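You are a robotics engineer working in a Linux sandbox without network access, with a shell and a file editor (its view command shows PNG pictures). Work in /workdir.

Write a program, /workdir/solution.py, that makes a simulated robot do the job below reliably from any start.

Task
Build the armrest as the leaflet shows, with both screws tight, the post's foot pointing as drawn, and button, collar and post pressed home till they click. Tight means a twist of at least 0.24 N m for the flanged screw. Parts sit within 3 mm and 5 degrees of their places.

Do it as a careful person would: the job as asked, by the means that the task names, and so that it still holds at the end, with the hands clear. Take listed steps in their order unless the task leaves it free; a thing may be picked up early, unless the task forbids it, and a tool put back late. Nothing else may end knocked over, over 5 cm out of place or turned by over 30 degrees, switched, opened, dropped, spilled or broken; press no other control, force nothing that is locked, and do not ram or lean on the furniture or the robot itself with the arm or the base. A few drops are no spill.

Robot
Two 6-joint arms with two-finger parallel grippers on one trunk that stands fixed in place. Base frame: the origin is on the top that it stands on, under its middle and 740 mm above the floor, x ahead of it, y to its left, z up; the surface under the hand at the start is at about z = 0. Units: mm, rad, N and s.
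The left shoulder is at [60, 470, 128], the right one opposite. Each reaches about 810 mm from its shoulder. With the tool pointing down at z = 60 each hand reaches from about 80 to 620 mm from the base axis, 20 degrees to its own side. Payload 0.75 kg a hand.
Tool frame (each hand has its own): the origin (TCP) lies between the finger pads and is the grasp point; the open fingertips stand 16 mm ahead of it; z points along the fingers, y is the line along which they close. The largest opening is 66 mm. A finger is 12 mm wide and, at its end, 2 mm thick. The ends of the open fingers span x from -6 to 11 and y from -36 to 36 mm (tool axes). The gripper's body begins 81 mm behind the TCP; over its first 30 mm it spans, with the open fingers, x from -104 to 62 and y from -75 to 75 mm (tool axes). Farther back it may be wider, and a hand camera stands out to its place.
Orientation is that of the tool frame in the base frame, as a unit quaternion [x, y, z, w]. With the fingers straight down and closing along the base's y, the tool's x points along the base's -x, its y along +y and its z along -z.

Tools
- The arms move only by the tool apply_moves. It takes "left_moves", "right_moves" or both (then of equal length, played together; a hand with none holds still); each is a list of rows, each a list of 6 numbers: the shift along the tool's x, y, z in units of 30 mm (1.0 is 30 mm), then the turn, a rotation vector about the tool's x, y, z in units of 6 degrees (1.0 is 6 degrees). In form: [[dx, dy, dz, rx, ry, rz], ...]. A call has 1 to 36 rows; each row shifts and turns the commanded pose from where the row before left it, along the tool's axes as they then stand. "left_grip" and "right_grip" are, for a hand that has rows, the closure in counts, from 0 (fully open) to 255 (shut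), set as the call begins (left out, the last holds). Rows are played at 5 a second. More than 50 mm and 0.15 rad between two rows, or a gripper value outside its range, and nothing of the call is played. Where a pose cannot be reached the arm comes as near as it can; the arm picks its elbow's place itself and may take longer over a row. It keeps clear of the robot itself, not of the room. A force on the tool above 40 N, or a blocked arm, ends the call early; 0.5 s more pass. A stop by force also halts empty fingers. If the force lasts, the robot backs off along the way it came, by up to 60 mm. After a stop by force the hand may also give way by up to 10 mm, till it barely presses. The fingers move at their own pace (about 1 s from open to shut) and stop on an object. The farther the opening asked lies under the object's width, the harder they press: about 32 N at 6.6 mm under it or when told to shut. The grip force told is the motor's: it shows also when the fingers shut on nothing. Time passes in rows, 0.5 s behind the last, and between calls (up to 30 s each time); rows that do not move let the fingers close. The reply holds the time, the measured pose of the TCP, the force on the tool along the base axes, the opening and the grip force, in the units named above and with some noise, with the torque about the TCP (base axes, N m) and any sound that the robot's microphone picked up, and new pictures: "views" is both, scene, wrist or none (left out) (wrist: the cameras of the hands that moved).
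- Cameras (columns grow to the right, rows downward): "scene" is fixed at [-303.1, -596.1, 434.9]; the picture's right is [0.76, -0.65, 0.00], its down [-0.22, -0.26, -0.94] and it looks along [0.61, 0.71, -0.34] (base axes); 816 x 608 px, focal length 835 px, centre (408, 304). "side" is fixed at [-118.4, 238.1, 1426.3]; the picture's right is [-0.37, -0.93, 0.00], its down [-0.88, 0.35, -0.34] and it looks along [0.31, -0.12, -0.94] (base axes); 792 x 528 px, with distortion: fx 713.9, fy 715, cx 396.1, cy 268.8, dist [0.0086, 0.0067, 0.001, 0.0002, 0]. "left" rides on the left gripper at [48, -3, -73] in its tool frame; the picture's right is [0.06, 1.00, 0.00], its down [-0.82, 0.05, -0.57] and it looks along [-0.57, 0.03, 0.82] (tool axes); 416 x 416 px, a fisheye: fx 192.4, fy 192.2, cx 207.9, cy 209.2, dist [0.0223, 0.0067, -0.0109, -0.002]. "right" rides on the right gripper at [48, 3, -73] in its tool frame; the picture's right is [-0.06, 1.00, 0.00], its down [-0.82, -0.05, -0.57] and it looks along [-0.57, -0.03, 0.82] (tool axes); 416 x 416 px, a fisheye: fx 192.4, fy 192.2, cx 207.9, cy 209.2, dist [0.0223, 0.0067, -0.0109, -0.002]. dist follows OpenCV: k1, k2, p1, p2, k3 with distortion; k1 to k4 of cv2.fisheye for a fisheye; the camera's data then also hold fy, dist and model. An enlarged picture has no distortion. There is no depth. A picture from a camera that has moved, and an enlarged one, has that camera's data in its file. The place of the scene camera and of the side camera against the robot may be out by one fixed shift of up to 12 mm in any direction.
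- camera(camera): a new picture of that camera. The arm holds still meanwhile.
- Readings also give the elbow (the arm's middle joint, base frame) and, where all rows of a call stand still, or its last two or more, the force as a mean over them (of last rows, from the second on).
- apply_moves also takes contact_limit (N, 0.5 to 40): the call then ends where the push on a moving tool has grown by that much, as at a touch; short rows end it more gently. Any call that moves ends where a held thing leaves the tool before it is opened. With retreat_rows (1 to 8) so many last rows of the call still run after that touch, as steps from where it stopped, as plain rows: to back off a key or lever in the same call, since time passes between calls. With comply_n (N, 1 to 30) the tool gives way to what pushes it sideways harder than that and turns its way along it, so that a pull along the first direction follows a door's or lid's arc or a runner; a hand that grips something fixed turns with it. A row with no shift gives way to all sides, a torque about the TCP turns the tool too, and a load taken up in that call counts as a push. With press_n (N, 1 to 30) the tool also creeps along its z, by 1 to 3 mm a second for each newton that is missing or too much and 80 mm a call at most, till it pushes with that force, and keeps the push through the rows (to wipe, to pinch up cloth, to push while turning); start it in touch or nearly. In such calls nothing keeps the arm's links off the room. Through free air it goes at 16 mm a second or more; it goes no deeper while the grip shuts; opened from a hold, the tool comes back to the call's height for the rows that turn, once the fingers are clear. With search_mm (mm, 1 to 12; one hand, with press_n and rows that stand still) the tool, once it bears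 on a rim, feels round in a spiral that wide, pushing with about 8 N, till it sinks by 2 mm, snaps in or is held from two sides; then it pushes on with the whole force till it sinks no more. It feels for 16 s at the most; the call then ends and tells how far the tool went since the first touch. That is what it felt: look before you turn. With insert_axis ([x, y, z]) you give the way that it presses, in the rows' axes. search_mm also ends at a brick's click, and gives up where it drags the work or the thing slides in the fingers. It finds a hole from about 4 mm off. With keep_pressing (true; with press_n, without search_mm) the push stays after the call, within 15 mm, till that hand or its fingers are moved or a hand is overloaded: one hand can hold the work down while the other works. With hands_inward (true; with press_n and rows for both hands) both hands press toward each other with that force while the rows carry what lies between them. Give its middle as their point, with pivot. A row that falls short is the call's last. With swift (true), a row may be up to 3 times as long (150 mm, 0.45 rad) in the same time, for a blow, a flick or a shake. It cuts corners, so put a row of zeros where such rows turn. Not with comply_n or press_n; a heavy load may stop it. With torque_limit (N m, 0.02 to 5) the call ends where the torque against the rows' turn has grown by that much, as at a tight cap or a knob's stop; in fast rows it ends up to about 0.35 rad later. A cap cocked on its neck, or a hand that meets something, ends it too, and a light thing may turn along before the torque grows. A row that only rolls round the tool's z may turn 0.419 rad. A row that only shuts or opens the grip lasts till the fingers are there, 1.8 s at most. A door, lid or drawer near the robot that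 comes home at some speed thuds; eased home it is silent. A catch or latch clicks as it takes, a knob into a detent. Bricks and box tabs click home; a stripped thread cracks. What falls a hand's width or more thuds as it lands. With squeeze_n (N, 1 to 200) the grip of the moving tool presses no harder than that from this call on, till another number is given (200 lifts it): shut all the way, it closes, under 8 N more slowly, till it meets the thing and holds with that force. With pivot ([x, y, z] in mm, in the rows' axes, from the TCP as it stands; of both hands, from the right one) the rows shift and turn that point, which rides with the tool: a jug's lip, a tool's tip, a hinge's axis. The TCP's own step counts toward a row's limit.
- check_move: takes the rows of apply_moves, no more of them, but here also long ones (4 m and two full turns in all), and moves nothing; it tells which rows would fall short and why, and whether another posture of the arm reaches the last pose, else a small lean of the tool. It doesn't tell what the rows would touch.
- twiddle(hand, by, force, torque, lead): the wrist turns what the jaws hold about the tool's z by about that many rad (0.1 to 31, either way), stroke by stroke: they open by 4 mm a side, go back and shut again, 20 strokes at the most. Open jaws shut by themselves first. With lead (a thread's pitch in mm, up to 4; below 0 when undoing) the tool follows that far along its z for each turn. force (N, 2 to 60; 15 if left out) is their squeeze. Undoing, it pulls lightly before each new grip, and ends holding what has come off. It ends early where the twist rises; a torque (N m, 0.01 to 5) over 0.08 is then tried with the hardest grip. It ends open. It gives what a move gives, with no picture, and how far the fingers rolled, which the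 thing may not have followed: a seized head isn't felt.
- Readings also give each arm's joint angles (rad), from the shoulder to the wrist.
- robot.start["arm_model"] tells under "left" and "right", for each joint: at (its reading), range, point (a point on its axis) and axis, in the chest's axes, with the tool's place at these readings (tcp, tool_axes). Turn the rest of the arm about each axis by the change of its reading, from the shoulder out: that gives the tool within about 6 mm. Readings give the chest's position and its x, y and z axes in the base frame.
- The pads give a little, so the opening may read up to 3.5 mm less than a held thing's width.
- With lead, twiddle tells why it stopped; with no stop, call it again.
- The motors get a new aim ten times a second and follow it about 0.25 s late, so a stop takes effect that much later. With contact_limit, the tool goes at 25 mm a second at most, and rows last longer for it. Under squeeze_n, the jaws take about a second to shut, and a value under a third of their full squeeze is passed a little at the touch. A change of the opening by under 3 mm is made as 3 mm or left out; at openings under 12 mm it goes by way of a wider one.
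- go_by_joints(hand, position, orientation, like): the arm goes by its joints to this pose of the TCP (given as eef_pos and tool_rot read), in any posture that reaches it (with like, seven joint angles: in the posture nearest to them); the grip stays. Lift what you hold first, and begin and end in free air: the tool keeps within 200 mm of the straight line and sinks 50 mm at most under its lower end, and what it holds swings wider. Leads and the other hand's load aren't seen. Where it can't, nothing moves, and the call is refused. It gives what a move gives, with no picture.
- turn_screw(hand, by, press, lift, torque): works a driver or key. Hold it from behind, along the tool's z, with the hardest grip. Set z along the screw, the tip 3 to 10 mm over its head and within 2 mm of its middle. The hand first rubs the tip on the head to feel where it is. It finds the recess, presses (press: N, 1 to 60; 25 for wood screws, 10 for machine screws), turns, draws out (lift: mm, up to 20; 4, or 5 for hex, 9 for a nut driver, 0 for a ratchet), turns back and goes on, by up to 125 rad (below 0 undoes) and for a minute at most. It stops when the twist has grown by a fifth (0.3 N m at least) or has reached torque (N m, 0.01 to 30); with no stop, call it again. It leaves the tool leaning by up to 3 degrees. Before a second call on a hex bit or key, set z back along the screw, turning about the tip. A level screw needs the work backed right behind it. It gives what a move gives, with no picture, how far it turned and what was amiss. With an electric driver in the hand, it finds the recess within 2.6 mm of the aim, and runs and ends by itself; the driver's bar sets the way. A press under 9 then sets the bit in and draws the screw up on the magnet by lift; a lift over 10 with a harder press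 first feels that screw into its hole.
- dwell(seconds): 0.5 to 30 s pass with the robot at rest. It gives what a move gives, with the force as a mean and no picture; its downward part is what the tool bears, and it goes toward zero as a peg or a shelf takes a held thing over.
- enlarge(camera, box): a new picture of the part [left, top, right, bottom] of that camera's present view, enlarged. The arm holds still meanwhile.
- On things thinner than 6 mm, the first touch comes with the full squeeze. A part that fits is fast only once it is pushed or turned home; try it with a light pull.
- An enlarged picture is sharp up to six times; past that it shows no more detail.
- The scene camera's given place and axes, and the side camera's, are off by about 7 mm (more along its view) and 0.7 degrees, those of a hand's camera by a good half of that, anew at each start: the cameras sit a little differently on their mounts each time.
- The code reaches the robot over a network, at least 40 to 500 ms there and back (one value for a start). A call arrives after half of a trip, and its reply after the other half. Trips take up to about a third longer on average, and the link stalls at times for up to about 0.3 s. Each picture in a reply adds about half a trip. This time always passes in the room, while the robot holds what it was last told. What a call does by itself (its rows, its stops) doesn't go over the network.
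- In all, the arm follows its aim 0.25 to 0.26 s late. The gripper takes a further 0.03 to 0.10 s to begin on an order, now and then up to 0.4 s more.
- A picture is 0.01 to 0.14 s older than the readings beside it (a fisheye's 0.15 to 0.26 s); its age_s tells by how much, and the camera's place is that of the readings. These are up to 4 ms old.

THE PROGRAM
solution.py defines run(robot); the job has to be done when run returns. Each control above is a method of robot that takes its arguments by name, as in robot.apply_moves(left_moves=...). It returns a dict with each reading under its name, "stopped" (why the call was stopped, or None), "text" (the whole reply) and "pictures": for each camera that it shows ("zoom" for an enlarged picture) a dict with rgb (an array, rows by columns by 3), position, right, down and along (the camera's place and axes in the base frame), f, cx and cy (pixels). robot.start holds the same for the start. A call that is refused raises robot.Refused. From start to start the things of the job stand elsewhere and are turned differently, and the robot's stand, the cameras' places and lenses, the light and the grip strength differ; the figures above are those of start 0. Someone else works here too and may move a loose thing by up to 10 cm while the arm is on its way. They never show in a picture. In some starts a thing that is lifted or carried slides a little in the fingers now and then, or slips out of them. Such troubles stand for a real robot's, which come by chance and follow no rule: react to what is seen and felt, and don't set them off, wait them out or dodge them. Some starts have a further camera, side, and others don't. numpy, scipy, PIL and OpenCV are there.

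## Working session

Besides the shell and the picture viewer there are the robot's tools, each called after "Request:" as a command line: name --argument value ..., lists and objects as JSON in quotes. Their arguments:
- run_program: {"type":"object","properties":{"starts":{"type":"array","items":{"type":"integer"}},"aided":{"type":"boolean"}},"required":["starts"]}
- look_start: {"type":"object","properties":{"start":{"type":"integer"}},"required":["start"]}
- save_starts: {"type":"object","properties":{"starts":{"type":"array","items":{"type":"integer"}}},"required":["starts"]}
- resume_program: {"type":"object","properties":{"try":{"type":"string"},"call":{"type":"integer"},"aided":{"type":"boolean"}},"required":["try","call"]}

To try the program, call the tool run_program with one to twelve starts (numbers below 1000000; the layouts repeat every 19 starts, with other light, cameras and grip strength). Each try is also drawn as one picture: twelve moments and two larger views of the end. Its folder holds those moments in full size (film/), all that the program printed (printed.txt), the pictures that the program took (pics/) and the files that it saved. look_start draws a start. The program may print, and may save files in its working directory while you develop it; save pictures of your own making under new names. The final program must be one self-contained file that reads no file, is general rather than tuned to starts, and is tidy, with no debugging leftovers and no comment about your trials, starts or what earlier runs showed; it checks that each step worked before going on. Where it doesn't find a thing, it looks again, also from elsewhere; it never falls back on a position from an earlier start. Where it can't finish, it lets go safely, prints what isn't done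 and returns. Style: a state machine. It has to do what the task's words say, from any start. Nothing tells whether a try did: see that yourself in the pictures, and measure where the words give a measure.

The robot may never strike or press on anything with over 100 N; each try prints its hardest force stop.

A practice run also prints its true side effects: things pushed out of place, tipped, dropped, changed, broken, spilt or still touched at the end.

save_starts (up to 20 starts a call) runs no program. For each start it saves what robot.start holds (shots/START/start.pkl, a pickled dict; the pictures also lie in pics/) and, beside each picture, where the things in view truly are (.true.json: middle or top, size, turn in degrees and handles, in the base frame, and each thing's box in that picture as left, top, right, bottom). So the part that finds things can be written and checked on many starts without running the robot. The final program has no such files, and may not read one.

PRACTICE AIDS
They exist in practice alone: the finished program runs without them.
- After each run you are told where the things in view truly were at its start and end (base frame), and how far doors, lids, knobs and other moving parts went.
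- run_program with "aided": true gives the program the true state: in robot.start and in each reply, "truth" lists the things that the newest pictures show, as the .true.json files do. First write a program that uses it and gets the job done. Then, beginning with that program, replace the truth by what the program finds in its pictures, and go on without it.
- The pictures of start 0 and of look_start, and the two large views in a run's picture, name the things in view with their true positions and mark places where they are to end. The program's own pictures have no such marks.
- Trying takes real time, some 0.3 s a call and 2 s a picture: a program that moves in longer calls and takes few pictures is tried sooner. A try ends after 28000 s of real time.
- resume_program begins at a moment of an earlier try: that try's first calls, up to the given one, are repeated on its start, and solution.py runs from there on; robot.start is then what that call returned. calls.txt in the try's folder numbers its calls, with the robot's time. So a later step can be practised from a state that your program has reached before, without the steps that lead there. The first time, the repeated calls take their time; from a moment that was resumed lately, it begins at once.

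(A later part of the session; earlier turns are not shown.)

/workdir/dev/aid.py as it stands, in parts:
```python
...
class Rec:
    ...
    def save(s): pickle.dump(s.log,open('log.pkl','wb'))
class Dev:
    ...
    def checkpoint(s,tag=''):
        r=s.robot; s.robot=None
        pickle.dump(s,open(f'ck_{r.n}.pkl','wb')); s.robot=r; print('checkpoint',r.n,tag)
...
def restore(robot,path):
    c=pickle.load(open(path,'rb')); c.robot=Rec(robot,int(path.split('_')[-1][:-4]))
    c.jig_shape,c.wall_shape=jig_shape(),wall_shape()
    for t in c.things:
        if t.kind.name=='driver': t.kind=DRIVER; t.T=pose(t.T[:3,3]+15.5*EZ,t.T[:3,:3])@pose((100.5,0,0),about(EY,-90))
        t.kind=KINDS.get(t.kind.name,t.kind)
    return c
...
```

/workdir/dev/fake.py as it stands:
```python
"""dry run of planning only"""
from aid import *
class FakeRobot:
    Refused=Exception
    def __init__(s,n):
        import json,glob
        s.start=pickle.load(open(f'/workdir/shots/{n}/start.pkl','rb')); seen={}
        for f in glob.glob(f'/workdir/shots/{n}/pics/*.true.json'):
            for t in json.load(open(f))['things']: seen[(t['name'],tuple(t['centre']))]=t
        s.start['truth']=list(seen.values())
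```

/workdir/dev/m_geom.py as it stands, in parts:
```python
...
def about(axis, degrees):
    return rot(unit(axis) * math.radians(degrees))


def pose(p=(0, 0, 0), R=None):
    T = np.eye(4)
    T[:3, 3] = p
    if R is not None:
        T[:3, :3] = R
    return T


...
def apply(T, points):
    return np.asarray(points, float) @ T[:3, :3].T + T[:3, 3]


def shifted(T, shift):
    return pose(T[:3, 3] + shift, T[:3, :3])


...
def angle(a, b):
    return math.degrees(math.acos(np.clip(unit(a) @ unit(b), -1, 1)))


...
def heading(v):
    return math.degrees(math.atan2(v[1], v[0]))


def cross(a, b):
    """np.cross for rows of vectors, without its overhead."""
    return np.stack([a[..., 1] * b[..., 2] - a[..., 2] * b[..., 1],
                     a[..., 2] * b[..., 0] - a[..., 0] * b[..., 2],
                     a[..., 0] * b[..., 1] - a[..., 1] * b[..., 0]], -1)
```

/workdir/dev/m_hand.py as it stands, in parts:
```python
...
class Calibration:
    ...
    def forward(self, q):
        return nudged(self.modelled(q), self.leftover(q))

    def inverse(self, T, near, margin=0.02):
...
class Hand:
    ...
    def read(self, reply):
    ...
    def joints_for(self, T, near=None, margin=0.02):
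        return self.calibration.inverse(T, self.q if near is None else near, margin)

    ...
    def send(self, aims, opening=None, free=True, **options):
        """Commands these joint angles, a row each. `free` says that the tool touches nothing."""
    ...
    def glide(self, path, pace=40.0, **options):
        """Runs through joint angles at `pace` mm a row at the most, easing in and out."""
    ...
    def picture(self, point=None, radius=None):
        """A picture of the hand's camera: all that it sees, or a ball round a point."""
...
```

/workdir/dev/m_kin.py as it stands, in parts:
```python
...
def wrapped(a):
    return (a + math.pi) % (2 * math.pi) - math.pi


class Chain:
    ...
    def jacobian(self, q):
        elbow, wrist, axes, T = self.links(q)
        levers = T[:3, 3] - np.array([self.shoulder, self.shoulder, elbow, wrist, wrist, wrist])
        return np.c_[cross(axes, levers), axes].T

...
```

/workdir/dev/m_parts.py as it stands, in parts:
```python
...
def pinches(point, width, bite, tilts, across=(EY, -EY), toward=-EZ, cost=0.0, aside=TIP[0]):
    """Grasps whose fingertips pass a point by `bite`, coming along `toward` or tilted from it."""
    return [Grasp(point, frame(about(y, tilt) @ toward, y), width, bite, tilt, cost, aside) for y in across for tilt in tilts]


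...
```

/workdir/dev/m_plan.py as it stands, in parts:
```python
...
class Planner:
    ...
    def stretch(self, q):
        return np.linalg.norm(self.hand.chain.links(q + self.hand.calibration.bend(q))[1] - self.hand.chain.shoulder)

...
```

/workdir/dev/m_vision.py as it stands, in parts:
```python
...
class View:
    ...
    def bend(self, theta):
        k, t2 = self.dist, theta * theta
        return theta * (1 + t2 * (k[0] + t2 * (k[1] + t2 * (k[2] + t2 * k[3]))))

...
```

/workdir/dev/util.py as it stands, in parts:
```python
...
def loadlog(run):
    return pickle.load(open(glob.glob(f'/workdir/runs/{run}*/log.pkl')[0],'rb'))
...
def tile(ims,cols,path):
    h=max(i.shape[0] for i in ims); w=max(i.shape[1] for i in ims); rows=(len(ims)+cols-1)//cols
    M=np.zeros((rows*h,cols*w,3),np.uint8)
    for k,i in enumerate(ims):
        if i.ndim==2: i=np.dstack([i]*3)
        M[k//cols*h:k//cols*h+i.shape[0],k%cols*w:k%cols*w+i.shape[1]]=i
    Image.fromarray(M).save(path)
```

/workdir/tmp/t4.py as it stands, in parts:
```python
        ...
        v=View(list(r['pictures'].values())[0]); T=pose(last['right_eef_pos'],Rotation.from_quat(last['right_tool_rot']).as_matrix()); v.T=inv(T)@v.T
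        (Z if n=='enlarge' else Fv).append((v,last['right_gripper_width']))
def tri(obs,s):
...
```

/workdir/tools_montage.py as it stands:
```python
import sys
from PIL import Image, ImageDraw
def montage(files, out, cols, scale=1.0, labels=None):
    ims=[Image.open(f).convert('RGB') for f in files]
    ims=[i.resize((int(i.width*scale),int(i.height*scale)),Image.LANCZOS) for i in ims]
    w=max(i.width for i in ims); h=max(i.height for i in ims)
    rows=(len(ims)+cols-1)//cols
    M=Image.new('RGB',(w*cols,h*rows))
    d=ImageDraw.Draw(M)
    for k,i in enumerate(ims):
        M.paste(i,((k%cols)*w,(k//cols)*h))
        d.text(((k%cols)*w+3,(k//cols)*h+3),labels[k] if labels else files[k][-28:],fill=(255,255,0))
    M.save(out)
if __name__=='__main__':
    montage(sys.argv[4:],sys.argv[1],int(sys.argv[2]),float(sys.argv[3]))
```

Request:
resume_program --try "025_start0" --call 314 --aided true

```text
start 0: the program ran to its end; ended at 440 s after 29 calls; force stops 0; side effects: ar driver is still touched; picture: runs/026_start0/film.png
truly, at the start (base frame, mm): backing plate middle [335.0, 240.0, 24.0], turned 0.0 degrees; arm sleeve middle [313.0, 434.0, 50.0], turned 164.0 degrees; button spring middle [269.0, 114.0, 13.0], turned -168.0 degrees; flanged screw middle [470.0, 62.0, 9.0], turned 33.0 degrees; flanged screw middle [369.0, -191.0, 9.0], turned -156.0 degrees; height button middle [323.0, -183.0, 11.0], turned -7.0 degrees; guide collar middle [120.0, -142.0, 9.0], turned 159.0 degrees; arm post middle [483.0, -111.0, 24.0], turned 1.0 degrees; arm pad middle [345.0, 35.0, 31.0], turned -90.0 degrees; cross screwdriver middle [435.0, -284.0, 15.0], turned -24.0 degrees; leaflet middle [629.0, 75.0, 133.0], turned -90.0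 degrees
truly, at the end (base frame, mm): backing plate middle [346.0, 36.0, 40.0], turned -90.0 degrees; arm sleeve middle [346.0, 36.0, 92.0], turned -90.0 degrees; button spring middle [269.0, 114.0, 13.0], turned -168.0 degrees; flanged screw middle [470.0, 62.0, 9.0], turned 33.0 degrees; flanged screw middle [346.0, -49.0, 47.0], turned -177.0 degrees; height button middle [323.0, -183.0, 11.0], turned -7.0 degrees; guide collar middle [120.0, -142.0, 9.0], turned 159.0 degrees; arm post middle [483.0, -111.0, 24.0], turned 1.0 degrees; cross screwdriver middle [349.0, -52.0, 158.0], turned -17.0 degrees; arm pad middle [346.0, 36.0, 31.0], turned -90.0 degrees; leaflet middle [629.0, 75.0, 133.0], turned -90.0 degrees; insulating tape middle [635.0, 515.0, 10.0], turned -90.0 degrees
2s a r screwdriver share 0.75 n 300 rms 0.55 moved [ 1.31 -1.29 -0.22 -0.27 -0.6   0.23] p [344.73 -53.05  57.12] #22
 screw [345.6  -49.16  38.35] 0.97 axis [-0.38  1.04 57.29]
0.7390170577547112
326 428 settled tip [346.85 -48.96  59.58] e [  2. -24. -10.  10.  -0.   5.] tau [ 0.27  0.4   0.36 -0.34  0.26 -0.  ] F [-1.3, -0.9, -1.3] [-0.02, -0.03, 0.03] 31.5 [-177.0]
329 429s b r screwdriver share 0.81 n 307 rms 0.60 moved [ 0.13 -0.04 -0.07 -0.02 -0.08  0.01] p [346.72 -48.7   59.96] #23
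 screw [345.46 -49.    38.33] 1.0 axis [-0.66 -0.23 57.3 ]
0.6452849329033716
329 429 settled tip [346.72 -48.7   59.96] e [  2. -24. -10.  10.  -0.   5.] tau [-0.04  0.48  0.44 -0.39  0.41  0.01] F [-1.1, -1.8, -1.5] [-0.02, -0.01, 0.07] 31.5 [-177.0]
checkpoint 329 
330 431 low tip [345.73 -48.41  57.18] e [ 2.  1. -8.  3.  0. -1.] tau [ 1.19 -3.18 -0.44  0.12  1.84  0.12] F [-7.3, -5.6, 4.5] [-0.27, -0.15, -0.02] 31.5 [-177.0]
331 432 low tip [345.5  -48.31  57.17] e [ 3.  8. -7. -0.  0. -4.] tau [ 0.94 -3.65 -1.05  0.69  1.26  0.14] F [-4.6, -3.0, 6.5] [-0.24, -0.08, 0.02] 31.5 [-177.0]
332 433 low tip [345.44 -47.99  57.09] e [ 3.  9. -6. -2.  0. -5.] tau [ 0.57 -3.9  -1.13  0.72  1.38  0.17] F [-4.4, -3.9, 7.0] [-0.29, -0.09, 0.01] 31.5 [-177.0]
333 434 low tip [345.   -47.6   57.24] e [ 3. 11. -7. -5.  0. -6.] tau [-0.29 -3.9  -1.52  1.05  0.82  0.18] F [-1.2, -2.5, 7.9] [-0.28, -0.07, 0.0] 31.5 [-177.0]
334 434 low tip [344.96 -47.42  57.22] e [ 3. 12. -7. -7. -0. -6.] tau [-0.37 -4.4  -1.64  1.23  0.97  0.3 ] F [-1.4, -3.0, 9.1] [-0.36, 0.02, -0.01] 31.5 [-177.0]
337 435s c r screwdriver share 0.82 n 307 rms 0.56 moved [ 1.77 -1.95  0.01 -0.66 -0.59 -0.  ] p [346.55 -49.33  57.16] #24
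 screw [345.35 -49.05  38.31] 0.98 axis [ 0.24  0.35 57.3 ]
checkpoint 337 
338 437 F2 tip [346.22 -49.53  57.11] e [  3.  15.  -5. -47.  -4.  -7.] tau [ 0.24 -7.59 -3.21  3.01  1.16  0.05] F [-1.8, -1.4, 15.9] [0.13, 0.25, -0.05] 31.5 [-177.0]
339 438 F4 tip [347.18 -50.49  56.98] e [  0.  20.   3. -71.  -9.  -6.] tau [  0.55 -11.13  -4.85   4.67   1.31   0.03] F [-2.1, -0.4, 23.7] [0.27, 0.41, -0.17] 31.5 [-177.0]
340 439 F7 tip [351.26 -53.95  56.91] e [ -0.  36.   8. -95. -14.   4.] tau [  0.09 -14.67  -6.83   6.34   1.55  -0.08] F [0.3, 0.4, 31.9] [0.42, 0.43, 0.09] 31.5 [-177.0]
343 440s d r screwdriver share 0.66 n 272 rms 0.61 moved [-1.02  1.55 -0.28  0.48  0.31  0.01] p [350.87 -52.37  57.19] #25
 screw [345.44 -49.04  38.26] 1.0 axis [-2.36  0.83 57.25]
checkpoint 343
```

```bash
cd /workdir; head -12 runs/026_start0/printed.txt | cut -c1-420; python tools_montage.py tmp/a.png 2 0.75 runs/026_start0/n02[2345]*.png
```

```text
314 0 start tip [337.6  -45.7   87.75] e [  1. -18.  41.  -9. -36. -17.] tau [ 0.96 -0.82  0.13 -0.22  1.1   0.01] F [-4.2, -2.9, 0.1] [-0.04, -0.05, 0.16] 31.5 [-177.0]
  [315 go_by_joints] None 
315 418 sync tip [337.77 -46.49  83.47] e [-0. -8.  1.  5.  0. -0.] tau [ 0.53 -0.21  0.03  0.07  0.27 -0.02] F [-1.3, -0.2, 0.1] [0.08, 0.06, 0.07] 31.5 [-177.0]
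316 419 sync tip [337.57 -46.79  82.89] e [-0. -8. -0.  5. -0. -0.] tau [ 0.27 -0.32 -0.22  0.22 -0.08 -0.05] F [0.1, 0.9, 0.8] [0.07, 0.01, 0.04] 31.5 [-177.0]
317 421 hover tip [344.26 -51.7   59.02] e [ -2. -24.   3.   4.  -5.  -2.] tau [-1.07  0.63 -0.23  0.23 -0.59 -0.01] F [4.4, 1.7, -0.1] [0.08, 0.08, 0.17] 31.5 [-177.0]
320 422s a r screwdriver share 0.75 n 300 rms 0.55 moved [ 1.31 -1.29 -0.22 -0.27 -0.6   0.23] p [344.73 -53.05  57.12] #22
 screw [345.6  -49.16  38.35] 0.97 axis [-0.38  1.04 57.29]
0.7390170577547112
326 428 settled tip [346.85 -48.96  59.58] e [  2. -24. -10.  10.  -0.   5.] tau [ 0.27  0.4   0.36 -0.34  0.26 -0.  ] F [-1.3, -0.9, -1.3] [-0.02, -0.03, 0.03] 31.5 [-177.0]
329 429s b r screwdriver share 0.81 n 307 rms 0.60 moved [ 0.13 -0.04 -0.07 -0.02 -0.08  0.01] p [346.72 -48.7   59.96] #23
 screw [345.46 -49.    38.33] 1.0 axis [-0.66 -0.23 57.3 ]
0.6452849329033716
```

View /workdir/tmp/a.png

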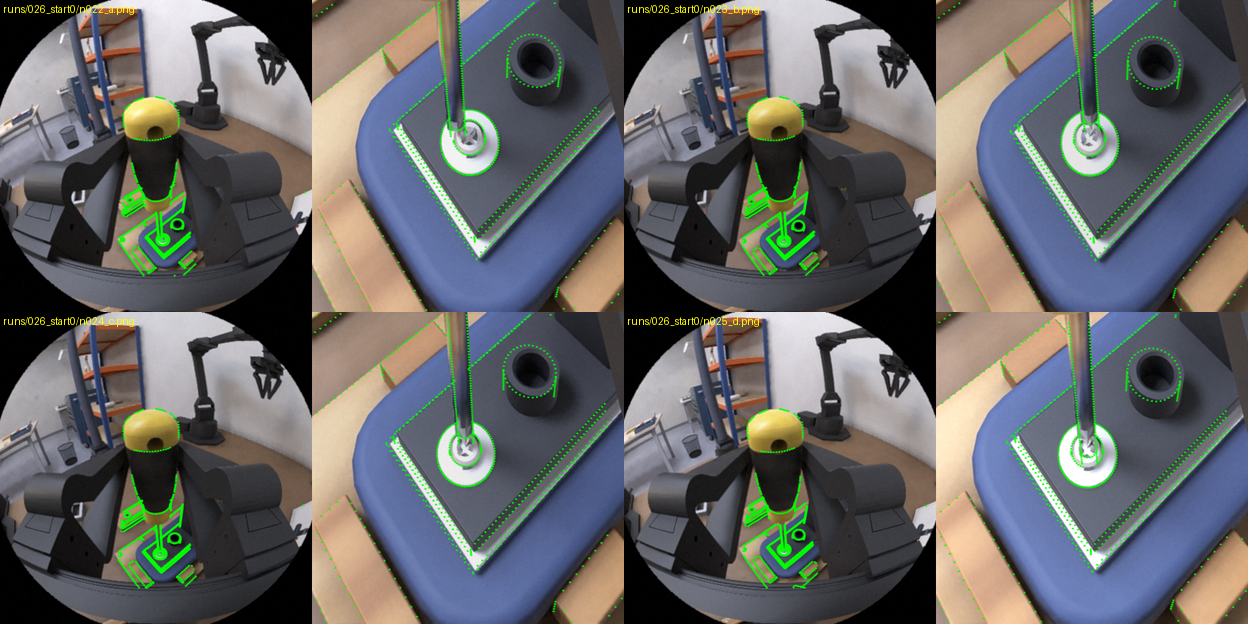

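```bash
cd /workdir; cat > tmp/t33.py <<'E'
import sys; sys.path.insert(0,'/workdir/dev')
from aid import *
from util import *
from fake import *
L=loadlog('026')
ims=[]
for n,k,r in L:
    if n=='enlarge':
        im=r['pictures']['zoom']['rgb']; ims.append(cv2.resize(im[150:240,160:250],None,fx=4,fy=4,interpolation=cv2.INTER_CUBIC)); print(k,r['pictures']['zoom']['f'])
tile(ims,4,'tmp/a.png')
# stiffness from logs with exact aims
c=restore(FakeRobot(0),'/workdir/runs/025_start0/ck_314.pkl'); h=c.hands[1]
import glob
rows=[]
for f in glob.glob('runs/0*_start0/log.pkl'):
    if int(f[5:8])<13: continue
    L=pickle.load(open(f,'rb')); prev=None
    for n,k,r in L:
        if n=='apply_moves' and 'right_moves' in k and not r['stopped'] and prev is not None and set(k)<={'right_moves','right_grip'}:
            h.read(prev); q0=h.q.copy(); t0=h.chain.jacobian(q0).T@np.r_[vec(*prev['right_force'])/1e3,prev['right_wrist_torque']]
            h.read(r); q1=h.q.copy(); t1=h.chain.jacobian(q1).T@np.r_[vec(*r['right_force'])/1e3,r['right_wrist_torque']]
            T=h.chain.forward(q0)
            for m in k['right_moves']: T=T@pose(vec(*m[:3])*30,rot(np.radians(vec(*m[3:])*6)))
            qa=h.chain.inverse(T,q0,-.2)
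            if qa is not None and np.abs(qa-q0).max()<.07: rows.append(np.r_[(qa-q0)-(q1-q0),t1-t0])
        if 'right_eef_pos' in r: prev=r
rows=np.array(rows); print(len(rows))
for j in range(6):
    e,t=rows[:,j],-rows[:,6+j]; m=np.abs(e)>1e-4; k=(e[m]@t[m])/(e[m]@e[m]); print(j,'K %.0f'%k,'res %.3f'%np.std(t[m]-k*e[m]),'corr %.2f'%np.corrcoef(e[m],t[m])[0,1],np.std(e[m]).round(4))
E
python tmp/t33.py
```

```text
{'camera': 'right', 'box': [180.94233609456072, 283.16639694055317, 250.27566942789403, 352.49973027388654]} 797.6
{'camera': 'right', 'box': [178.51469069748768, 284.7465525316554, 247.848024030821, 354.0798858649888]} 791.6
{'camera': 'right', 'box': [178.5642227629769, 286.1114370800937, 247.8975560963102, 355.4447704134271]} 785.6
{'camera': 'right', 'box': [179.25173478677092, 280.57671713353346, 248.58506812010424, 349.91005046686683]} 814.2
159
0 K 64 res 0.415 corr 0.20 0.0013
1 K 123 res 1.425 corr 0.60 0.0091
2 K 12 res 1.376 corr -0.01 0.0026
3 K 54 res 0.183 corr 0.82 0.0049
4 K 72 res 0.640 corr 0.36 0.0038
5 K 10 res 0.058 corr 0.79 0.0073
```

View /workdir/tmp/a.png

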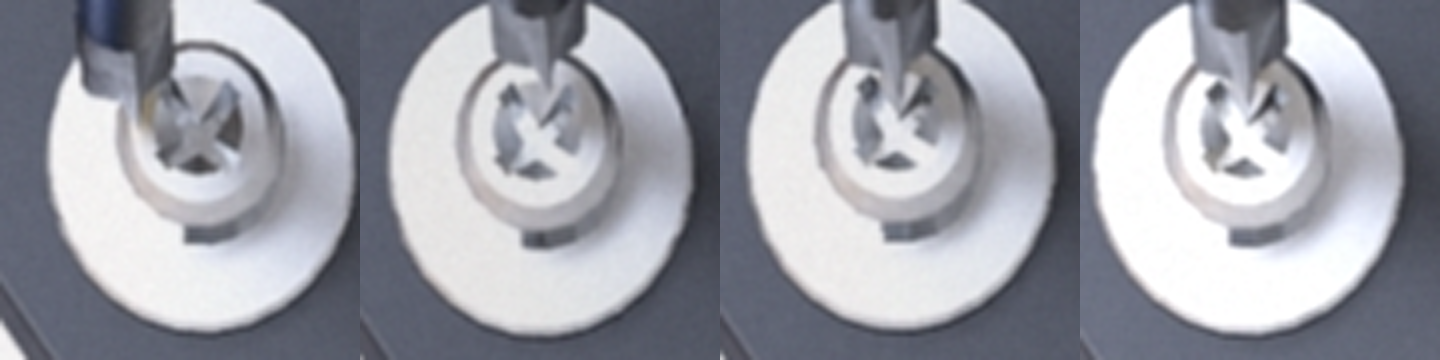

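```bash
cd /workdir; cat > solution.py <<'E'
import sys; sys.path.insert(0,'/workdir/dev')
from aid import *
K=vec(64,430,350,55,100,12)
def run(robot):
    c=restore(robot,'/workdir/runs/026_start0/ck_337.pkl'); b=c.robot; h=c.hands[1]
    d=h.held; sc=[t for t in c.things if t.kind is SCREW][1]
    def rep(tag):
        r=b.last; tip=h.hold[:3,3]; W=np.r_[vec(*r['right_force'])/1e3,r['right_wrist_torque']]
        t=[x for x in r['truth'] if x['name']=='flanged screw' and x['centre'][2]>30]
        tau=h.chain.jacobian(h.q).T@W
        A=tipJ(h.q)[[0,1,2,5]].T/vec(1e3,1e3,1e3,1); s=vec(.3,3,1.5,.15,.4,.04)
        H=(A.T/s**2)@A+np.diag(vec(10,10,20,2)**-2); x=np.linalg.solve(H,(A.T/s**2)@tau)
        print(b.n,tag,'tip',apply(h.T,tip),'e',((h.aim-h.q)*1e3).round(),'tau',tau,'F',np.round(r['right_force']),'M',r['right_wrist_torque'][2],'LS',x,'%.2f'%np.linalg.inv(H)[3,3]**.5,r['right_gripper_width'],[x['yaw'] for x in t])
    def tipJ(q):
        J=h.chain.jacobian(q); lever=h.chain.forward(q)[:3,:3]@h.hold[:3,3]
        J[:3]+=cross(J[3:].T,lever).T; return J
    try:
        T0=h.T; tip=apply(T0,h.hold[:3,3]); q=h.q.copy(); print(h.lead*1e3)
        for k in range(1,17):
            T=pose(tip,about(EZ,-5*k))@pose(-tip)@T0; q1=h.joints_for(T,q)
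            if q1 is None: break
            aim=q1+h.lead+np.clip(5*(q1-q),-h.FRICTION,h.FRICTION)+tipJ(q1)[:3].T@vec(0,0,-10)/1e3/K
            h.send([(h.aim+aim)/2,aim,aim,aim],free=False); q=q1; rep(-5*k)
            if k%4==0: h.picture(apply(sc.T,(0,0,18)),14)
        c.checkpoint()
    finally: b.save()
E
```

```text
(no output)
```

Request:
resume_program --try "026_start0" --call 337 --aided true

```text
start 0: the program ran to its end; ended at 461 s after 20 calls; force stops 0; side effects: ar driver is still touched; picture: runs/027_start0/film.png
truly, at the start (base frame, mm): backing plate middle [335.0, 240.0, 24.0], turned 0.0 degrees; arm sleeve middle [313.0, 434.0, 50.0], turned 164.0 degrees; button spring middle [269.0, 114.0, 13.0], turned -168.0 degrees; flanged screw middle [470.0, 62.0, 9.0], turned 33.0 degrees; flanged screw middle [369.0, -191.0, 9.0], turned -156.0 degrees; height button middle [323.0, -183.0, 11.0], turned -7.0 degrees; guide collar middle [120.0, -142.0, 9.0], turned 159.0 degrees; arm post middle [483.0, -111.0, 24.0], turned 1.0 degrees; arm pad middle [345.0, 35.0, 31.0], turned -90.0 degrees; cross screwdriver middle [435.0, -284.0, 15.0], turned -24.0 degrees; leaflet middle [629.0, 75.0, 133.0], turned -90.0 degrees
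truly, at the end (base frame, mm): backing plate middle [346.0, 36.0, 40.0], turned -90.0 degrees; arm sleeve middle [346.0, 36.0, 92.0], turned -90.0 degrees; button spring middle [269.0, 114.0, 13.0], turned -168.0 degrees; flanged screw middle [470.0, 62.0, 9.0], turned 33.0 degrees; flanged screw middle [346.0, -49.0, 47.0], turned -177.0 degrees; height button middle [323.0, -183.0, 11.0], turned -7.0 degrees; guide collar middle [120.0, -142.0, 9.0], turned 159.0 degrees; arm post middle [483.0, -111.0, 24.0], turned 1.0 degrees; cross screwdriver middle [343.0, -58.0, 155.0], turned -55.0 degrees; arm pad middle [346.0, 36.0, 31.0], turned -90.0 degrees; leaflet middle [629.0, 75.0, 133.0], turned -90.0 degrees; insulating tape middle [635.0, 515.0, 10.0], turned -90.0 degrees
66 -49.13  57.18] e [ -6. -12.  11. -19. -13.  -8.] tau [-0.69 -4.1  -3.17  2.48  0.09  0.08] F [ 5.  3. 10.] M 0.31 LS [-0.51 -0.03 10.67 -0.9 ] 0.39 31.5 [-177.0]
341 -20 tip [345.89 -49.73  57.37] e [ -4. -10.   8. -21. -11. -10.] tau [-0.66 -4.38 -3.42  2.51  0.27  0.16] F [ 4.  3. 11.] M 0.27 LS [-0.78 -0.28 10.93 -0.91] 0.39 31.5 [-177.0]
343 -25 tip [346.13 -50.02  57.59] e [ -1.  -8.   7. -19. -10.  -9.] tau [-1.32 -4.17 -3.54  2.47  0.36  0.15] F [ 5.  2. 11.] M 0.3 LS [-0.08 -1.44 11.64 -0.93] 0.38 31.5 [-177.0]
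344 -30 tip [347.12 -50.5   55.64] e [ -1. -13.  14. -11. -11. -13.] tau [-1.06 -3.54 -3.04  1.88  0.32  0.22] F [4. 1. 9.] M 0.24 LS [-0.56 -1.6   9.19 -0.84] 0.37 31.5 [-177.0]
345 -35 tip [347.14 -50.89  55.58] e [ -0. -10.   7. -13. -11.  -4.] tau [-0.9  -3.24 -3.5   2.17  0.26  0.01] F [5. 3. 8.] M 0.18 LS [ 0.1   0.14  9.17 -0.9 ] 0.36 31.5 [-177.0]
346 -40 tip [346.75 -50.83  55.73] e [  0. -11.   8. -13. -14.  -6.] tau [-1.02 -3.24 -2.95  1.54  0.48  0.08] F [3. 1. 8.] M 0.17 LS [ 0.09 -1.47  8.22 -0.55] 0.35 31.5 [-177.0]
348 -45 tip [346.9  -51.63  55.83] e [  0.  -9.  11.  -6. -10. -15.] tau [-0.2  -3.22 -3.5   1.69  0.68  0.08] F [4. 3. 8.] M 0.21 LS [-0.16  0.86  7.87 -0.53] 0.34 31.2 [-177.0]
349 -50 tip [346.49 -51.38  55.61] e [ -0.  -9.   7. -11. -12.  -9.] tau [-0.07 -3.35 -3.59  1.52  0.89  0.14] F [3. 3. 8.] M 0.2 LS [-0.41  0.7   7.92 -0.45] 0.33 31.2 [-177.0]
350 -55 tip [346.27 -51.21  55.05] e [ -2.  -9.   7. -12. -10.  -7.] tau [-0.76 -2.92 -3.49  1.42  0.62  0.1 ] F [4. 3. 7.] M 0.03 LS [-0.26 -0.47  7.63 -0.73] 0.32 31.2 [-177.0]
351 -60 tip [346.21 -50.76  55.48] e [ -1. -11.  10.  -9. -14. -10.] tau [-0.39 -2.98 -3.88  1.27  1.    0.07] F [4. 4. 7.] M 0.17 LS [ 0.17  0.52  7.64 -0.46] 0.30 31.2 [-177.0]
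353 -65 tip [346.14 -51.4   55.48] e [ -2.  -9.  12.   7. -15.  -8.] tau [ 0.26 -2.86 -3.49  0.45  1.43  0.02] F [3. 2. 6.] M 0.87 LS [0.58 0.17 6.72 0.47] 0.28 31.2 [-177.0]
354 -70 tip [346.5  -52.98  55.29] e [ -2.  -6.   9.   5. -11.  -5.] tau [-0.25 -3.25 -3.84  0.4   1.46  0.05] F [4. 2. 7.] M 0.88 LS [-0.31 -2.12  8.67  0.3 ] 0.27 31.0 [-177.0]
355 -75 tip [346.59 -52.3   55.6 ] e [ -3.  -7.  10.   1. -14.   1.] tau [ 0.61 -3.35 -3.78 -0.07  1.66 -0.02] F [2. 2. 7.] M 0.83 LS [1.71 1.58 5.77 0.84] 0.25 30.5 [-177.0]
356 -80 tip [346.51 -52.63  55.69] e [  0.  -8.  10.   6. -19.  -5.] tau [ 0.05 -3.43 -3.91  0.03  1.62  0.02] F [3. 2. 7.] M 0.49 LS [0.88 0.23 7.12 0.38] 0.23 30.0 [-177.0]
checkpoint 357
```

```bash
cd /workdir; head -5 runs/027_start0/printed.txt | cut -c1-220; cat > tmp/t34.py <<'E'
import sys; sys.path.insert(0,'/workdir/dev')
from aid import *
from util import *
L=loadlog(sys.argv[1])
ims=[]
for n,k,r in L:
    if n=='enlarge':
        im=r['pictures']['zoom']['rgb']; ims.append(cv2.resize(im[150:250,155:255],None,fx=3,fy=3,interpolation=cv2.INTER_CUBIC))
tile(ims,4,'tmp/a.png')
print(L[-2][2]['text'] if 'text' in L[-2][2] else ''); print([t for t in L[-2][2]['truth'] if 'screw' in t['name']])
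E
python tmp/t34.py 027
```

```text
[-0.26 -9.5  -3.62  8.45 -0.25  1.65]
338 -5 tip [345.19 -48.46  57.18] e [ -4. -17.  12. -27. -14.  -9.] tau [-0.58 -4.23 -2.86  2.54 -0.24  0.05] F [ 5.  4. 11.] M 0.28 LS [-0.87  0.25 10.84 -1.01] 0.41 31.5 [-177.0]
339 -10 tip [345.63 -48.58  57.22] e [ -5.  -9.   4. -23.  -9.  -2.] tau [-0.93 -4.4  -3.16  2.58 -0.02  0.07] F [ 5.  3. 11.] M 0.29 LS [-0.28 -0.34 11.45 -0.95] 0.40 31.5 [-177.0]
340 -15 tip [345.66 -49.13  57.18] e [ -6. -12.  11. -19. -13.  -8.] tau [-0.69 -4.1  -3.17  2.48  0.09  0.08] F [ 5.  3. 10.] M 0.31 LS [-0.51 -0.03 10.67 -0.9 ] 0.39 31.5 [-177.0]
341 -20 tip [345.89 -49.73  57.37] e [ -4. -10.   8. -21. -11. -10.] tau [-0.66 -4.38 -3.42  2.51  0.27  0.16] F [ 4.  3. 11.] M 0.27 LS [-0.78 -0.28 10.93 -0.91] 0.39 31.5 [-177.0]
time_s: 460.2
left_eef_pos: [335.1, 384.0, 261.1]
left_tool_rot: [0.186, 0.981, 0.018, 0.043]
left_force: [0.1, -0.3, -0.1]
left_mean force: [0.34, 0.18, -0.07]
left_wrist_torque: [0.03, 0.02, -0.04]
left_gripper_width: 38.5
left_gripper_force: 0.0
left_joint angles: [0.337, -0.281, 0.0, 1.761, -0.049, 1.585, -0.04]
left_elbow: [35.0, 479.0, 432.8]
right_eef_pos: [370.9, -69.7, 241.6]
right_tool_rot: [0.622, 0.305, 0.616, -0.374]
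right_force: [2.8, 2.2, 7.2]
right_mean force: [2.87, 2.83, 7.21]
right_wrist_torque: [0.16, -0.1, 0.49]
right_gripper_width: 30.0
right_gripper_force: 32.3
right_joint angles: [0.852, 0.059, 0.0, 2.199, 2.916, 0.742, 0.262]
right_elbow: [111.0, -412.2, 424.1]
right joints allow a turn about the tool's z of: [2.793, -3.316]
chest position: [0.1, 0.3, 128.1]
chest axes: [[1.0, 0.0, 0.0001], [0.0, 1.0, 0.0], [-0.0001, 0.0, 1.0]]
[{'name': 'flanged screw', 'centre': [470.0, 62.0, 9.0], 'size': [20.0, 20.0, 17.0], 'yaw': 33.0, 'tilt': 0, 'foot_top_z': [0.0, 17.0]}, {'name': 'flanged screw', 'centre': [346.0, -49.0, 47.0], 'size': [20.0, 20.0, 17.0], 'yaw': -177.0, 'tilt': 0, 'foot_top_z': [39.0, 56.0]}, {'name': 'cross screwdriver', 'centre': [343.0, -58.0, 155.0], 'size': [204.0, 34.0, 31.0], 'yaw': -56.0, 'tilt': 89, 'foot_top_z': [53.0, 257.0], 'handles': [[343.0, -56.0, 212.0]]}]
```

View /workdir/tmp/a.png

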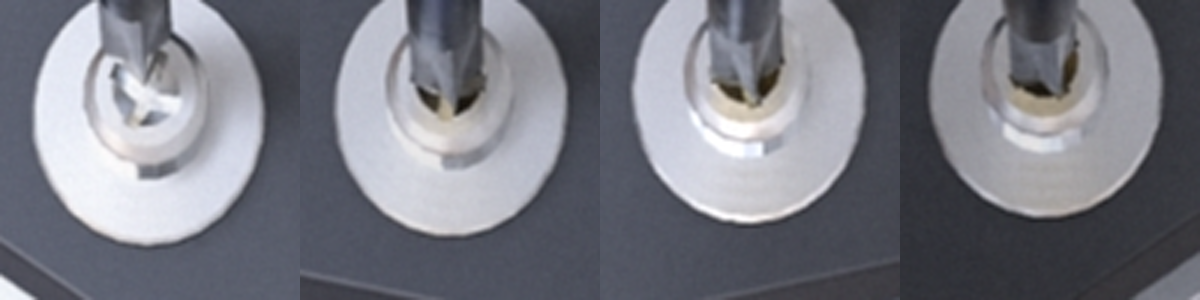

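```bash
cd /workdir
cat > solution.py <<'E'
import sys; sys.path.insert(0,'/workdir/dev')
from aid import *
K=vec(64,430,350,55,100,12)
def run(robot):
    c=restore(robot,'/workdir/runs/027_start0/ck_357.pkl'); b=c.robot; h=c.hands[1]
    d=h.held; sc=[t for t in c.things if t.kind is SCREW][1]
    def rep(tag):
        r=b.last; tip=h.hold[:3,3]
        t=[x for x in r['truth'] if x['name']=='flanged screw' and x['centre'][2]>30]; dr=[x for x in r['truth'] if 'driver' in x['name']]
        print(b.n,tag,'tip',apply(h.T,tip),'F',np.round(r['right_force']),'M',r['right_wrist_torque'][2],r['right_gripper_width'],r['right_gripper_force'],[x['yaw'] for x in t],[(x['foot_top_z'][0],x['yaw']) for x in dr])
    def tipJ(q):
        J=h.chain.jacobian(q); lever=h.chain.forward(q)[:3,:3]@h.hold[:3,3]
        J[:3]+=cross(J[3:].T,lever).T; return J
    try:
        T0=h.T; tip=apply(T0,h.hold[:3,3]); q=h.q.copy(); a=0
        for sq,step,n in ((4,7,5),(4,4,2),(7,4,2),(11,4,2),(16,4,2),(23,4,2),(40,4,3)):
          for k in range(n):
            a+=step; T=pose(tip,about(EZ,a))@pose(-tip)@T0; q1=h.joints_for(T,q)
            if q1 is None: break
            aim=q1+h.lead+np.clip(5*(q1-q),-h.FRICTION,h.FRICTION)+tipJ(q1)[:3].T@vec(0,0,-min(8,sq*.7))/1e3/K
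            if k==0: h.send([h.aim]*3,free=False,squeeze_n=sq,opening=0)
            h.send([(h.aim+aim)/2,aim,aim],free=False); q=q1; rep((sq,a))
    finally: b.save()
E
```

```text
(no output)
```

Request:
resume_program --try "027_start0" --call 357 --aided true

```text
start 0: the program ran to its end; ended at 493 s after 25 calls; force stops 0; side effects: ar driver is still touched; picture: runs/028_start0/film.png
truly, at the start (base frame, mm): backing plate middle [335.0, 240.0, 24.0], turned 0.0 degrees; arm sleeve middle [313.0, 434.0, 50.0], turned 164.0 degrees; button spring middle [269.0, 114.0, 13.0], turned -168.0 degrees; flanged screw middle [470.0, 62.0, 9.0], turned 33.0 degrees; flanged screw middle [369.0, -191.0, 9.0], turned -156.0 degrees; height button middle [323.0, -183.0, 11.0], turned -7.0 degrees; guide collar middle [120.0, -142.0, 9.0], turned 159.0 degrees; arm post middle [483.0, -111.0, 24.0], turned 1.0 degrees; arm pad middle [345.0, 35.0, 31.0], turned -90.0 degrees; cross screwdriver middle [435.0, -284.0, 15.0], turned -24.0 degrees; leaflet middle [629.0, 75.0, 133.0], turned -90.0 degrees
truly, at the end (base frame, mm): backing plate middle [345.0, 35.0, 40.0], turned -89.0 degrees; arm sleeve middle [345.0, 36.0, 92.0], turned -89.0 degrees; button spring middle [269.0, 114.0, 13.0], turned -168.0 degrees; flanged screw middle [470.0, 62.0, 9.0], turned 33.0 degrees; flanged screw middle [346.0, -49.0, 47.0], turned -174.0 degrees; height button middle [323.0, -183.0, 11.0], turned -7.0 degrees; guide collar middle [120.0, -142.0, 9.0], turned 159.0 degrees; arm post middle [483.0, -111.0, 24.0], turned 1.0 degrees; cross screwdriver middle [360.0, -64.0, 154.0], turned 161.0 degrees; arm pad middle [345.0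, 36.0, 31.0], turned -89.0 degrees; leaflet middle [629.0, 75.0, 133.0], turned -90.0 degrees; insulating tape middle [635.0, 515.0, 10.0], turned -90.0 degrees
359 (4, 7) tip [346.41 -51.75  54.73] F [-4. -2.  6.] M -0.14 30.8 5.3 [-177.0] [(53.0, -49.0)]
360 (4, 14) tip [345.79 -52.61  54.37] F [-4. -3.  6.] M -0.25 30.8 5.0 [-177.0] [(53.0, -11.0)]
361 (4, 21) tip [345.81 -52.52  53.2 ] F [-4. -2.  4.] M -0.26 30.5 4.8 [-177.0] [(53.0, 44.0)]
362 (4, 28) tip [346.33 -54.19  52.08] F [-5. -2.  4.] M -0.18 29.8 2.3 [-177.0] [(53.0, 93.0)]
363 (4, 35) tip [345.71 -54.42  49.19] F [-5. -2.  2.] M -0.3 29.0 3.7 [-177.0] [(52.0, 113.0)]
365 (4, 39) tip [345.82 -54.55  48.99] F [-6. -2.  3.] M -0.22 29.0 3.4 [-177.0] [(52.0, 110.0)]
366 (4, 43) tip [345.85 -54.3   48.8 ] F [-5. -2.  3.] M -0.22 28.8 2.7 [-177.0] [(52.0, 115.0)]
368 (7, 47) tip [347.12 -55.42  48.5 ] F [-5. -2.  3.] M -0.4 28.8 6.7 [-177.0] [(52.0, 122.0)]
369 (7, 51) tip [347.35 -55.68  48.42] F [-6. -2.  5.] M -0.37 29.0 7.2 [-177.0] [(51.0, 127.0)]
371 (11, 55) tip [347.47 -56.12  48.06] F [-4. -2.  6.] M -0.48 29.0 9.7 [-177.0] [(51.0, 132.0)]
372 (11, 59) tip [347.34 -56.21  47.75] F [-4. -2.  6.] M -0.41 29.0 9.2 [-177.0] [(51.0, 138.0)]
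374 (16, 63) tip [347.73 -55.83  47.69] F [-5. -3.  6.] M -0.54 28.5 14.5 [-177.0] [(51.0, 141.0)]
375 (16, 67) tip [348.93 -56.98  47.6 ] F [-6. -3.  6.] M -0.43 28.0 13.4 [-177.0] [(50.0, 144.0)]
377 (23, 71) tip [350.39 -56.16  47.48] F [-4. -2.  5.] M -0.59 27.8 18.3 [-176.0] [(50.0, 150.0)]
378 (23, 75) tip [350.16 -56.48  47.65] F [-5. -3.  6.] M -0.6 27.5 17.5 [-176.0] [(50.0, 152.0)]
380 (40, 79) tip [350.56 -56.46  47.44] F [-6. -4.  6.] M -0.81 27.2 30.8 [-175.0] [(50.0, 154.0)]
381 (40, 83) tip [350.8  -55.87  47.59] F [-8. -5.  6.] M -0.88 27.0 30.0 [-175.0] [(50.0, 157.0)]
382 (40, 87) tip [350.84 -54.59  47.96] F [-2. -2.  7.] M -0.69 27.0 29.4 [-174.0] [(50.0, 161.0)]
```

```bash
cd /workdir
cat > solution.py <<'E'
import sys; sys.path.insert(0,'/workdir/dev')
from aid import *
def swing_joints(h,hold,point,heading0,phis):
    q=vec(math.radians(heading0),.4,1.4,math.pi/2,.9,math.pi/2); out=[]
    s=np.r_[.05,.05,.05,np.radians([2,2,.5])]
    for phi in phis:
        for _ in range(12):
            T=h.calibration.forward(q); D=T@hold; J=h.chain.jacobian(q+h.calibration.bend(q)); J[:3]+=cross(J[3:].T,D[:3,3]-T[:3,3]).T
            e=np.r_[point-D[:3,3],np.cross(D[:3,2],EZ)[:2],wrapped(math.radians(heading0+phi-heading(T[:3,2])))]
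            A=np.r_[J/s[:,None],np.eye(6)[3:4]/.35]; r=np.r_[e/s,(math.pi/2-q[3])/.35]
            step=np.linalg.lstsq(A,r,rcond=None)[0]; q=q+step/max(1,np.abs(step).max()/.3)
        out.append((q,np.linalg.norm(e[:3]),angle(D[:3,2],EZ)))
    return out
def run(robot):
    c=restore(robot,'/workdir/runs/025_start0/ck_304.pkl'); b=c.robot; h=c.hands[1]
    try:
        up=h.joints_for(shifted(h.T,200*EZ)); h.glide(list(np.linspace(h.q,up,8)[1:]),30)
        T=h.chain.forward(h.q)
        b.go_by_joints(hand='right',position=T[:3,3].tolist(),orientation=Rotation.from_matrix(T[:3,:3]).as_quat().tolist(),like=list(b.last['right_joint angles']))
        h.aim=h.q.copy(); h.lead=np.zeros(6); h.read(b.last)
        g=pinches((0,0,174),33.4,9,(-18,),(EY,),toward=-EX)[0]; p=vec(330,-120,120); hd=heading(p-h.chain.shoulder)
        P=swing_joints(h,inv(g.tool),p,hd,np.arange(50,-51,-5.)); Q=[x[0] for x in P]
        h.glide(list(np.linspace(h.q,Q[0],30)[1:]),28); print(h.q,Q[0],h.lead*1e3)
        for q in Q[1:]:
            h.send([q+h.lead],free=False); print(q,((h.aim-h.q)*1e3).round())
        for k in range(3):
            t=b.time; h.send([q+h.lead for q in (Q if k%2 else Q[::-1])[1:]],free=False); print(b.time-t,h.q,((h.aim-h.q)*1e3).round())
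        t=b.time; h.glide(Q[1:],20); print(b.time-t,h.q,((h.aim-h.q)*1e3).round())
        t=b.time; h.glide(Q[::-1][1:],28); print(b.time-t,h.q,((h.aim-h.q)*1e3).round())
    finally: b.save()
E
cat > tmp/t32.py <<'E'
import sys; sys.path.insert(0,'/workdir/dev'); sys.path.insert(0,'/workdir')
from aid import *
from fake import *
from solution import swing_joints
c=restore(FakeRobot(0),'/workdir/runs/024_start0/ck_289.pkl'); h=c.hands[1]
for z,beta in((174,-18),(165,-16)):
 g=pinches((0,0,z),33.4,9,(beta,),(EY,),toward=-EX)[0]
 for stud in (vec(345,-50,54),vec(395,70,54),vec(345,170,54),vec(295,-100,54)):
  hd=heading(stud-h.chain.shoulder); print(stud,hd,np.linalg.norm((stud-h.chain.shoulder)[:2]))
  for phi,(q,e,t) in zip((50,42,20,0,-20,-42,-50),swing_joints(h,inv(g.tool),stud,hd,(50,42,20,0,-20,-42,-50))): print('  ',phi,q,'%.1f %.1f %.0f'%(e,t,Planner.stretch(Planner(c,h),q)))
E
python tmp/t32.py | head -34
```

```text
[345. -50.  54.] 55.84030545433057 507.56772947065895
   50 [0.55 0.28 1.67 1.44 1.26 1.32] 0.0 0.1 449
   42 [0.57 0.2  1.79 1.51 1.1  1.31] 0.0 0.0 425
   20 [0.71 0.03 2.01 1.78 0.63 1.25] 0.0 0.3 374
   0 [0.91 0.01 1.98 1.83 0.11 1.42] 0.0 5.3 381
   -20 [ 1.12  0.01  2.03  1.43 -0.43  2.03] 0.0 0.3 369
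   -42 [ 1.27  0.17  1.83  1.74 -0.91  1.93] 0.0 0.1 415
   -50 [ 1.3   0.24  1.72  1.82 -1.07  1.92] 0.0 0.2 438
[395.  70.  54.] 58.18576130218771 635.4722653271344
   50 [0.68 0.7  0.97 1.35 1.24 1.64] 0.0 0.2 561
   42 [0.71 0.6  1.16 1.39 1.06 1.6 ] 0.0 0.2 538
   20 [0.82 0.41 1.47 1.54 0.57 1.55] 0.0 0.1 488
   0 [0.96 0.35 1.54 1.59 0.1  1.66] 0.0 0.8 474
   -20 [ 1.11  0.39  1.5   1.7  -0.38  1.71] 0.0 0.3 482
   -42 [ 1.23  0.56  1.21  1.88 -0.88  1.65] 0.0 0.3 530
   -50 [ 1.26  0.66  1.04  1.92 -1.05  1.62] 0.0 0.3 553
[345. 170.  54.] 65.99599235188238 700.5890378816956
   50 [0.85 1.11 0.2  1.21 1.33 2.01] 17.4 0.7 606
   42 [0.87 0.92 0.57 1.24 1.12 1.9 ] 0.0 0.4 595
   20 [0.97 0.63 1.1  1.31 0.58 1.83] 0.0 0.6 545
   0 [1.1  0.53 1.3  1.49 0.1  1.76] 0.0 2.9 516
   -20 [ 1.24  0.61  1.15  1.95 -0.39  1.42] 0.0 1.0 539
   -42 [ 1.34  0.86  0.69  2.03 -0.92  1.38] 0.0 0.6 588
   -50 [ 1.37  1.1   0.22  2.08 -1.16  1.22] 10.3 0.3 606
[ 295. -100.   54.] 57.578935237493056 438.32065887886233
   50 [0.5  0.09 1.94 1.44 1.31 1.23] 0.0 0.1 390
   42 [0.53 0.01 2.04 1.52 1.16 1.23] 0.0 0.0 367
   20 [ 0.68 -0.18  2.25  1.79  0.69  1.21] 0.0 0.3 315
   0 [ 0.91 -0.21  2.23  2.1   0.14  1.17] 0.0 5.5 320
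   -20 [ 1.19 -0.2   2.27  1.42 -0.47  2.06] 0.0 0.2 309
   -42 [ 1.37 -0.03  2.08  1.73 -0.97  2.01] 0.0 0.1 356
   -50 [ 1.4   0.05  1.99  1.81 -1.12  2.01] 0.0 0.1 379
[345. -50.  54.] 55.84030545433057 507.56772947065895
   50 [0.55 0.3  1.7  1.49 1.26 1.26] 0.0 0.0 443
```

Request:
resume_program --try "025_start0" --call 304 --aided true

```text
start 0: the program ran to its end; ended at 451 s after 28 calls; force stops 0; side effects: ar driver is still touched; picture: runs/029_start0/film.png
truly, at the start (base frame, mm): backing plate middle [335.0, 240.0, 24.0], turned 0.0 degrees; arm sleeve middle [313.0, 434.0, 50.0], turned 164.0 degrees; button spring middle [269.0, 114.0, 13.0], turned -168.0 degrees; flanged screw middle [470.0, 62.0, 9.0], turned 33.0 degrees; flanged screw middle [369.0, -191.0, 9.0], turned -156.0 degrees; height button middle [323.0, -183.0, 11.0], turned -7.0 degrees; guide collar middle [120.0, -142.0, 9.0], turned 159.0 degrees; arm post middle [483.0, -111.0, 24.0], turned 1.0 degrees; arm pad middle [345.0, 35.0, 31.0], turned -90.0 degrees; cross screwdriver middle [435.0, -284.0, 15.0], turned -24.0 degrees; leaflet middle [629.0, 75.0, 133.0], turned -90.0 degrees
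truly, at the end (base frame, mm): backing plate middle [346.0, 36.0, 40.0], turned -90.0 degrees; arm sleeve middle [346.0, 36.0, 92.0], turned -90.0 degrees; button spring middle [269.0, 114.0, 13.0], turned -168.0 degrees; flanged screw middle [470.0, 62.0, 9.0], turned 33.0 degrees; flanged screw middle [346.0, -49.0, 47.0], turned -177.0 degrees; height button middle [323.0, -183.0, 11.0], turned -7.0 degrees; guide collar middle [120.0, -142.0, 9.0], turned 159.0 degrees; arm post middle [483.0, -111.0, 24.0], turned 1.0 degrees; cross screwdriver middle [335.0, -145.0, 222.0], turned -78.0 degrees; arm pad middle [346.0, 36.0, 31.0], turned -90.0 degrees; leaflet middle [629.0, 75.0, 133.0], turned -90.0 degrees; insulating tape middle [635.0, 515.0, 10.0], turned -90.0 degrees
  [306 go_by_joints] None 
[0.42 0.05 1.79 1.37 1.36 1.45] [0.42 0.03 1.78 1.38 1.36 1.45] [ -0.49 -18.1   -3.73   5.56  -0.73   3.28]
[ 0.43 -0.02  1.84  1.4   1.26  1.47] [  3. -38.   3.  14.  -9.   4.]
[ 0.45 -0.08  1.9   1.42  1.16  1.48] [  6. -38.   4.  12. -14.   0.]
[ 0.47 -0.13  1.96  1.44  1.05  1.51] [  4. -34.  -2.   6.  -7.  11.]
[ 0.51 -0.17  2.01  1.45  0.94  1.53] [  9. -36.   0.   8. -18.   9.]
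[ 0.55 -0.21  2.05  1.47  0.82  1.56] [  8. -33.  -1.   5. -14.   9.]
[ 0.59 -0.25  2.09  1.47  0.69  1.6 ] [  6. -31.  -3.  -1.  -8.  10.]
[ 0.65 -0.28  2.12  1.47  0.56  1.64] [  7. -33.  -1.  -4. -14.  18.]
[ 0.7  -0.31  2.14  1.45  0.42  1.7 ] [  9. -32.   2.   8. -17.  -4.]
[ 0.77 -0.33  2.16  1.42  0.28  1.78] [  9. -30.  -0. -12. -19.  19.]
[ 0.83 -0.35  2.19  1.45  0.13  1.8 ] [  8. -29.  -2. -19. -16.  24.]
[ 0.91 -0.35  2.19  1.76 -0.04  1.52] [  11.  -22.   -6.  321.  -22. -319.]
[ 0.98 -0.33  2.17  1.81 -0.19  1.52] [  3.  -2. -17.  18.  -8. -18.]
[ 1.04 -0.31  2.14  1.8  -0.33  1.57] [  8.   1. -15. -10. -15.  13.]
[ 1.1  -0.28  2.11  1.8  -0.47  1.62] [  4.   3. -20.   9.  -9.  -6.]
[ 1.15 -0.24  2.08  1.81 -0.6   1.66] [  7.   4. -17.  -7. -15.   9.]
[ 1.2  -0.2   2.04  1.82 -0.72  1.69] [  2.   0. -14.  -8.  -6.   9.]
[ 1.23 -0.16  2.    1.83 -0.84  1.72] [  2.   3. -20.   0. -10.   3.]
[ 1.26 -0.11  1.95  1.85 -0.95  1.74] [  3.   2. -20.  -1. -12.   0.]
[ 1.29 -0.06  1.89  1.87 -1.06  1.76] [  4.   3. -20.  -5. -13.   2.]
[ 1.3  -0.01  1.83  1.89 -1.16  1.78] [  1.   1. -17.  -4.  -6.   3.]
4.699999999999989 [0.42 0.01 1.79 1.38 1.35 1.46] [ -4.   0. -17.   3.   9.  -6.]
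4.699999999999989 [ 1.3  -0.03  1.84  1.9  -1.15  1.78] [  3.  -0. -16.  -2. -13.   6.]
4.800000000000011 [0.42 0.01 1.79 1.39 1.35 1.45] [ -5.  -2. -18.  -1.  10.   1.]
4.100000000000023 [ 1.3  -0.01  1.83  1.9  -1.16  1.78] [  2.  -2. -14.  -6.  -8.   7.]
4.0 [0.42 0.03 1.78 1.37 1.35 1.46] [ -4.  -2. -14.   3.   9.  -4.]
```

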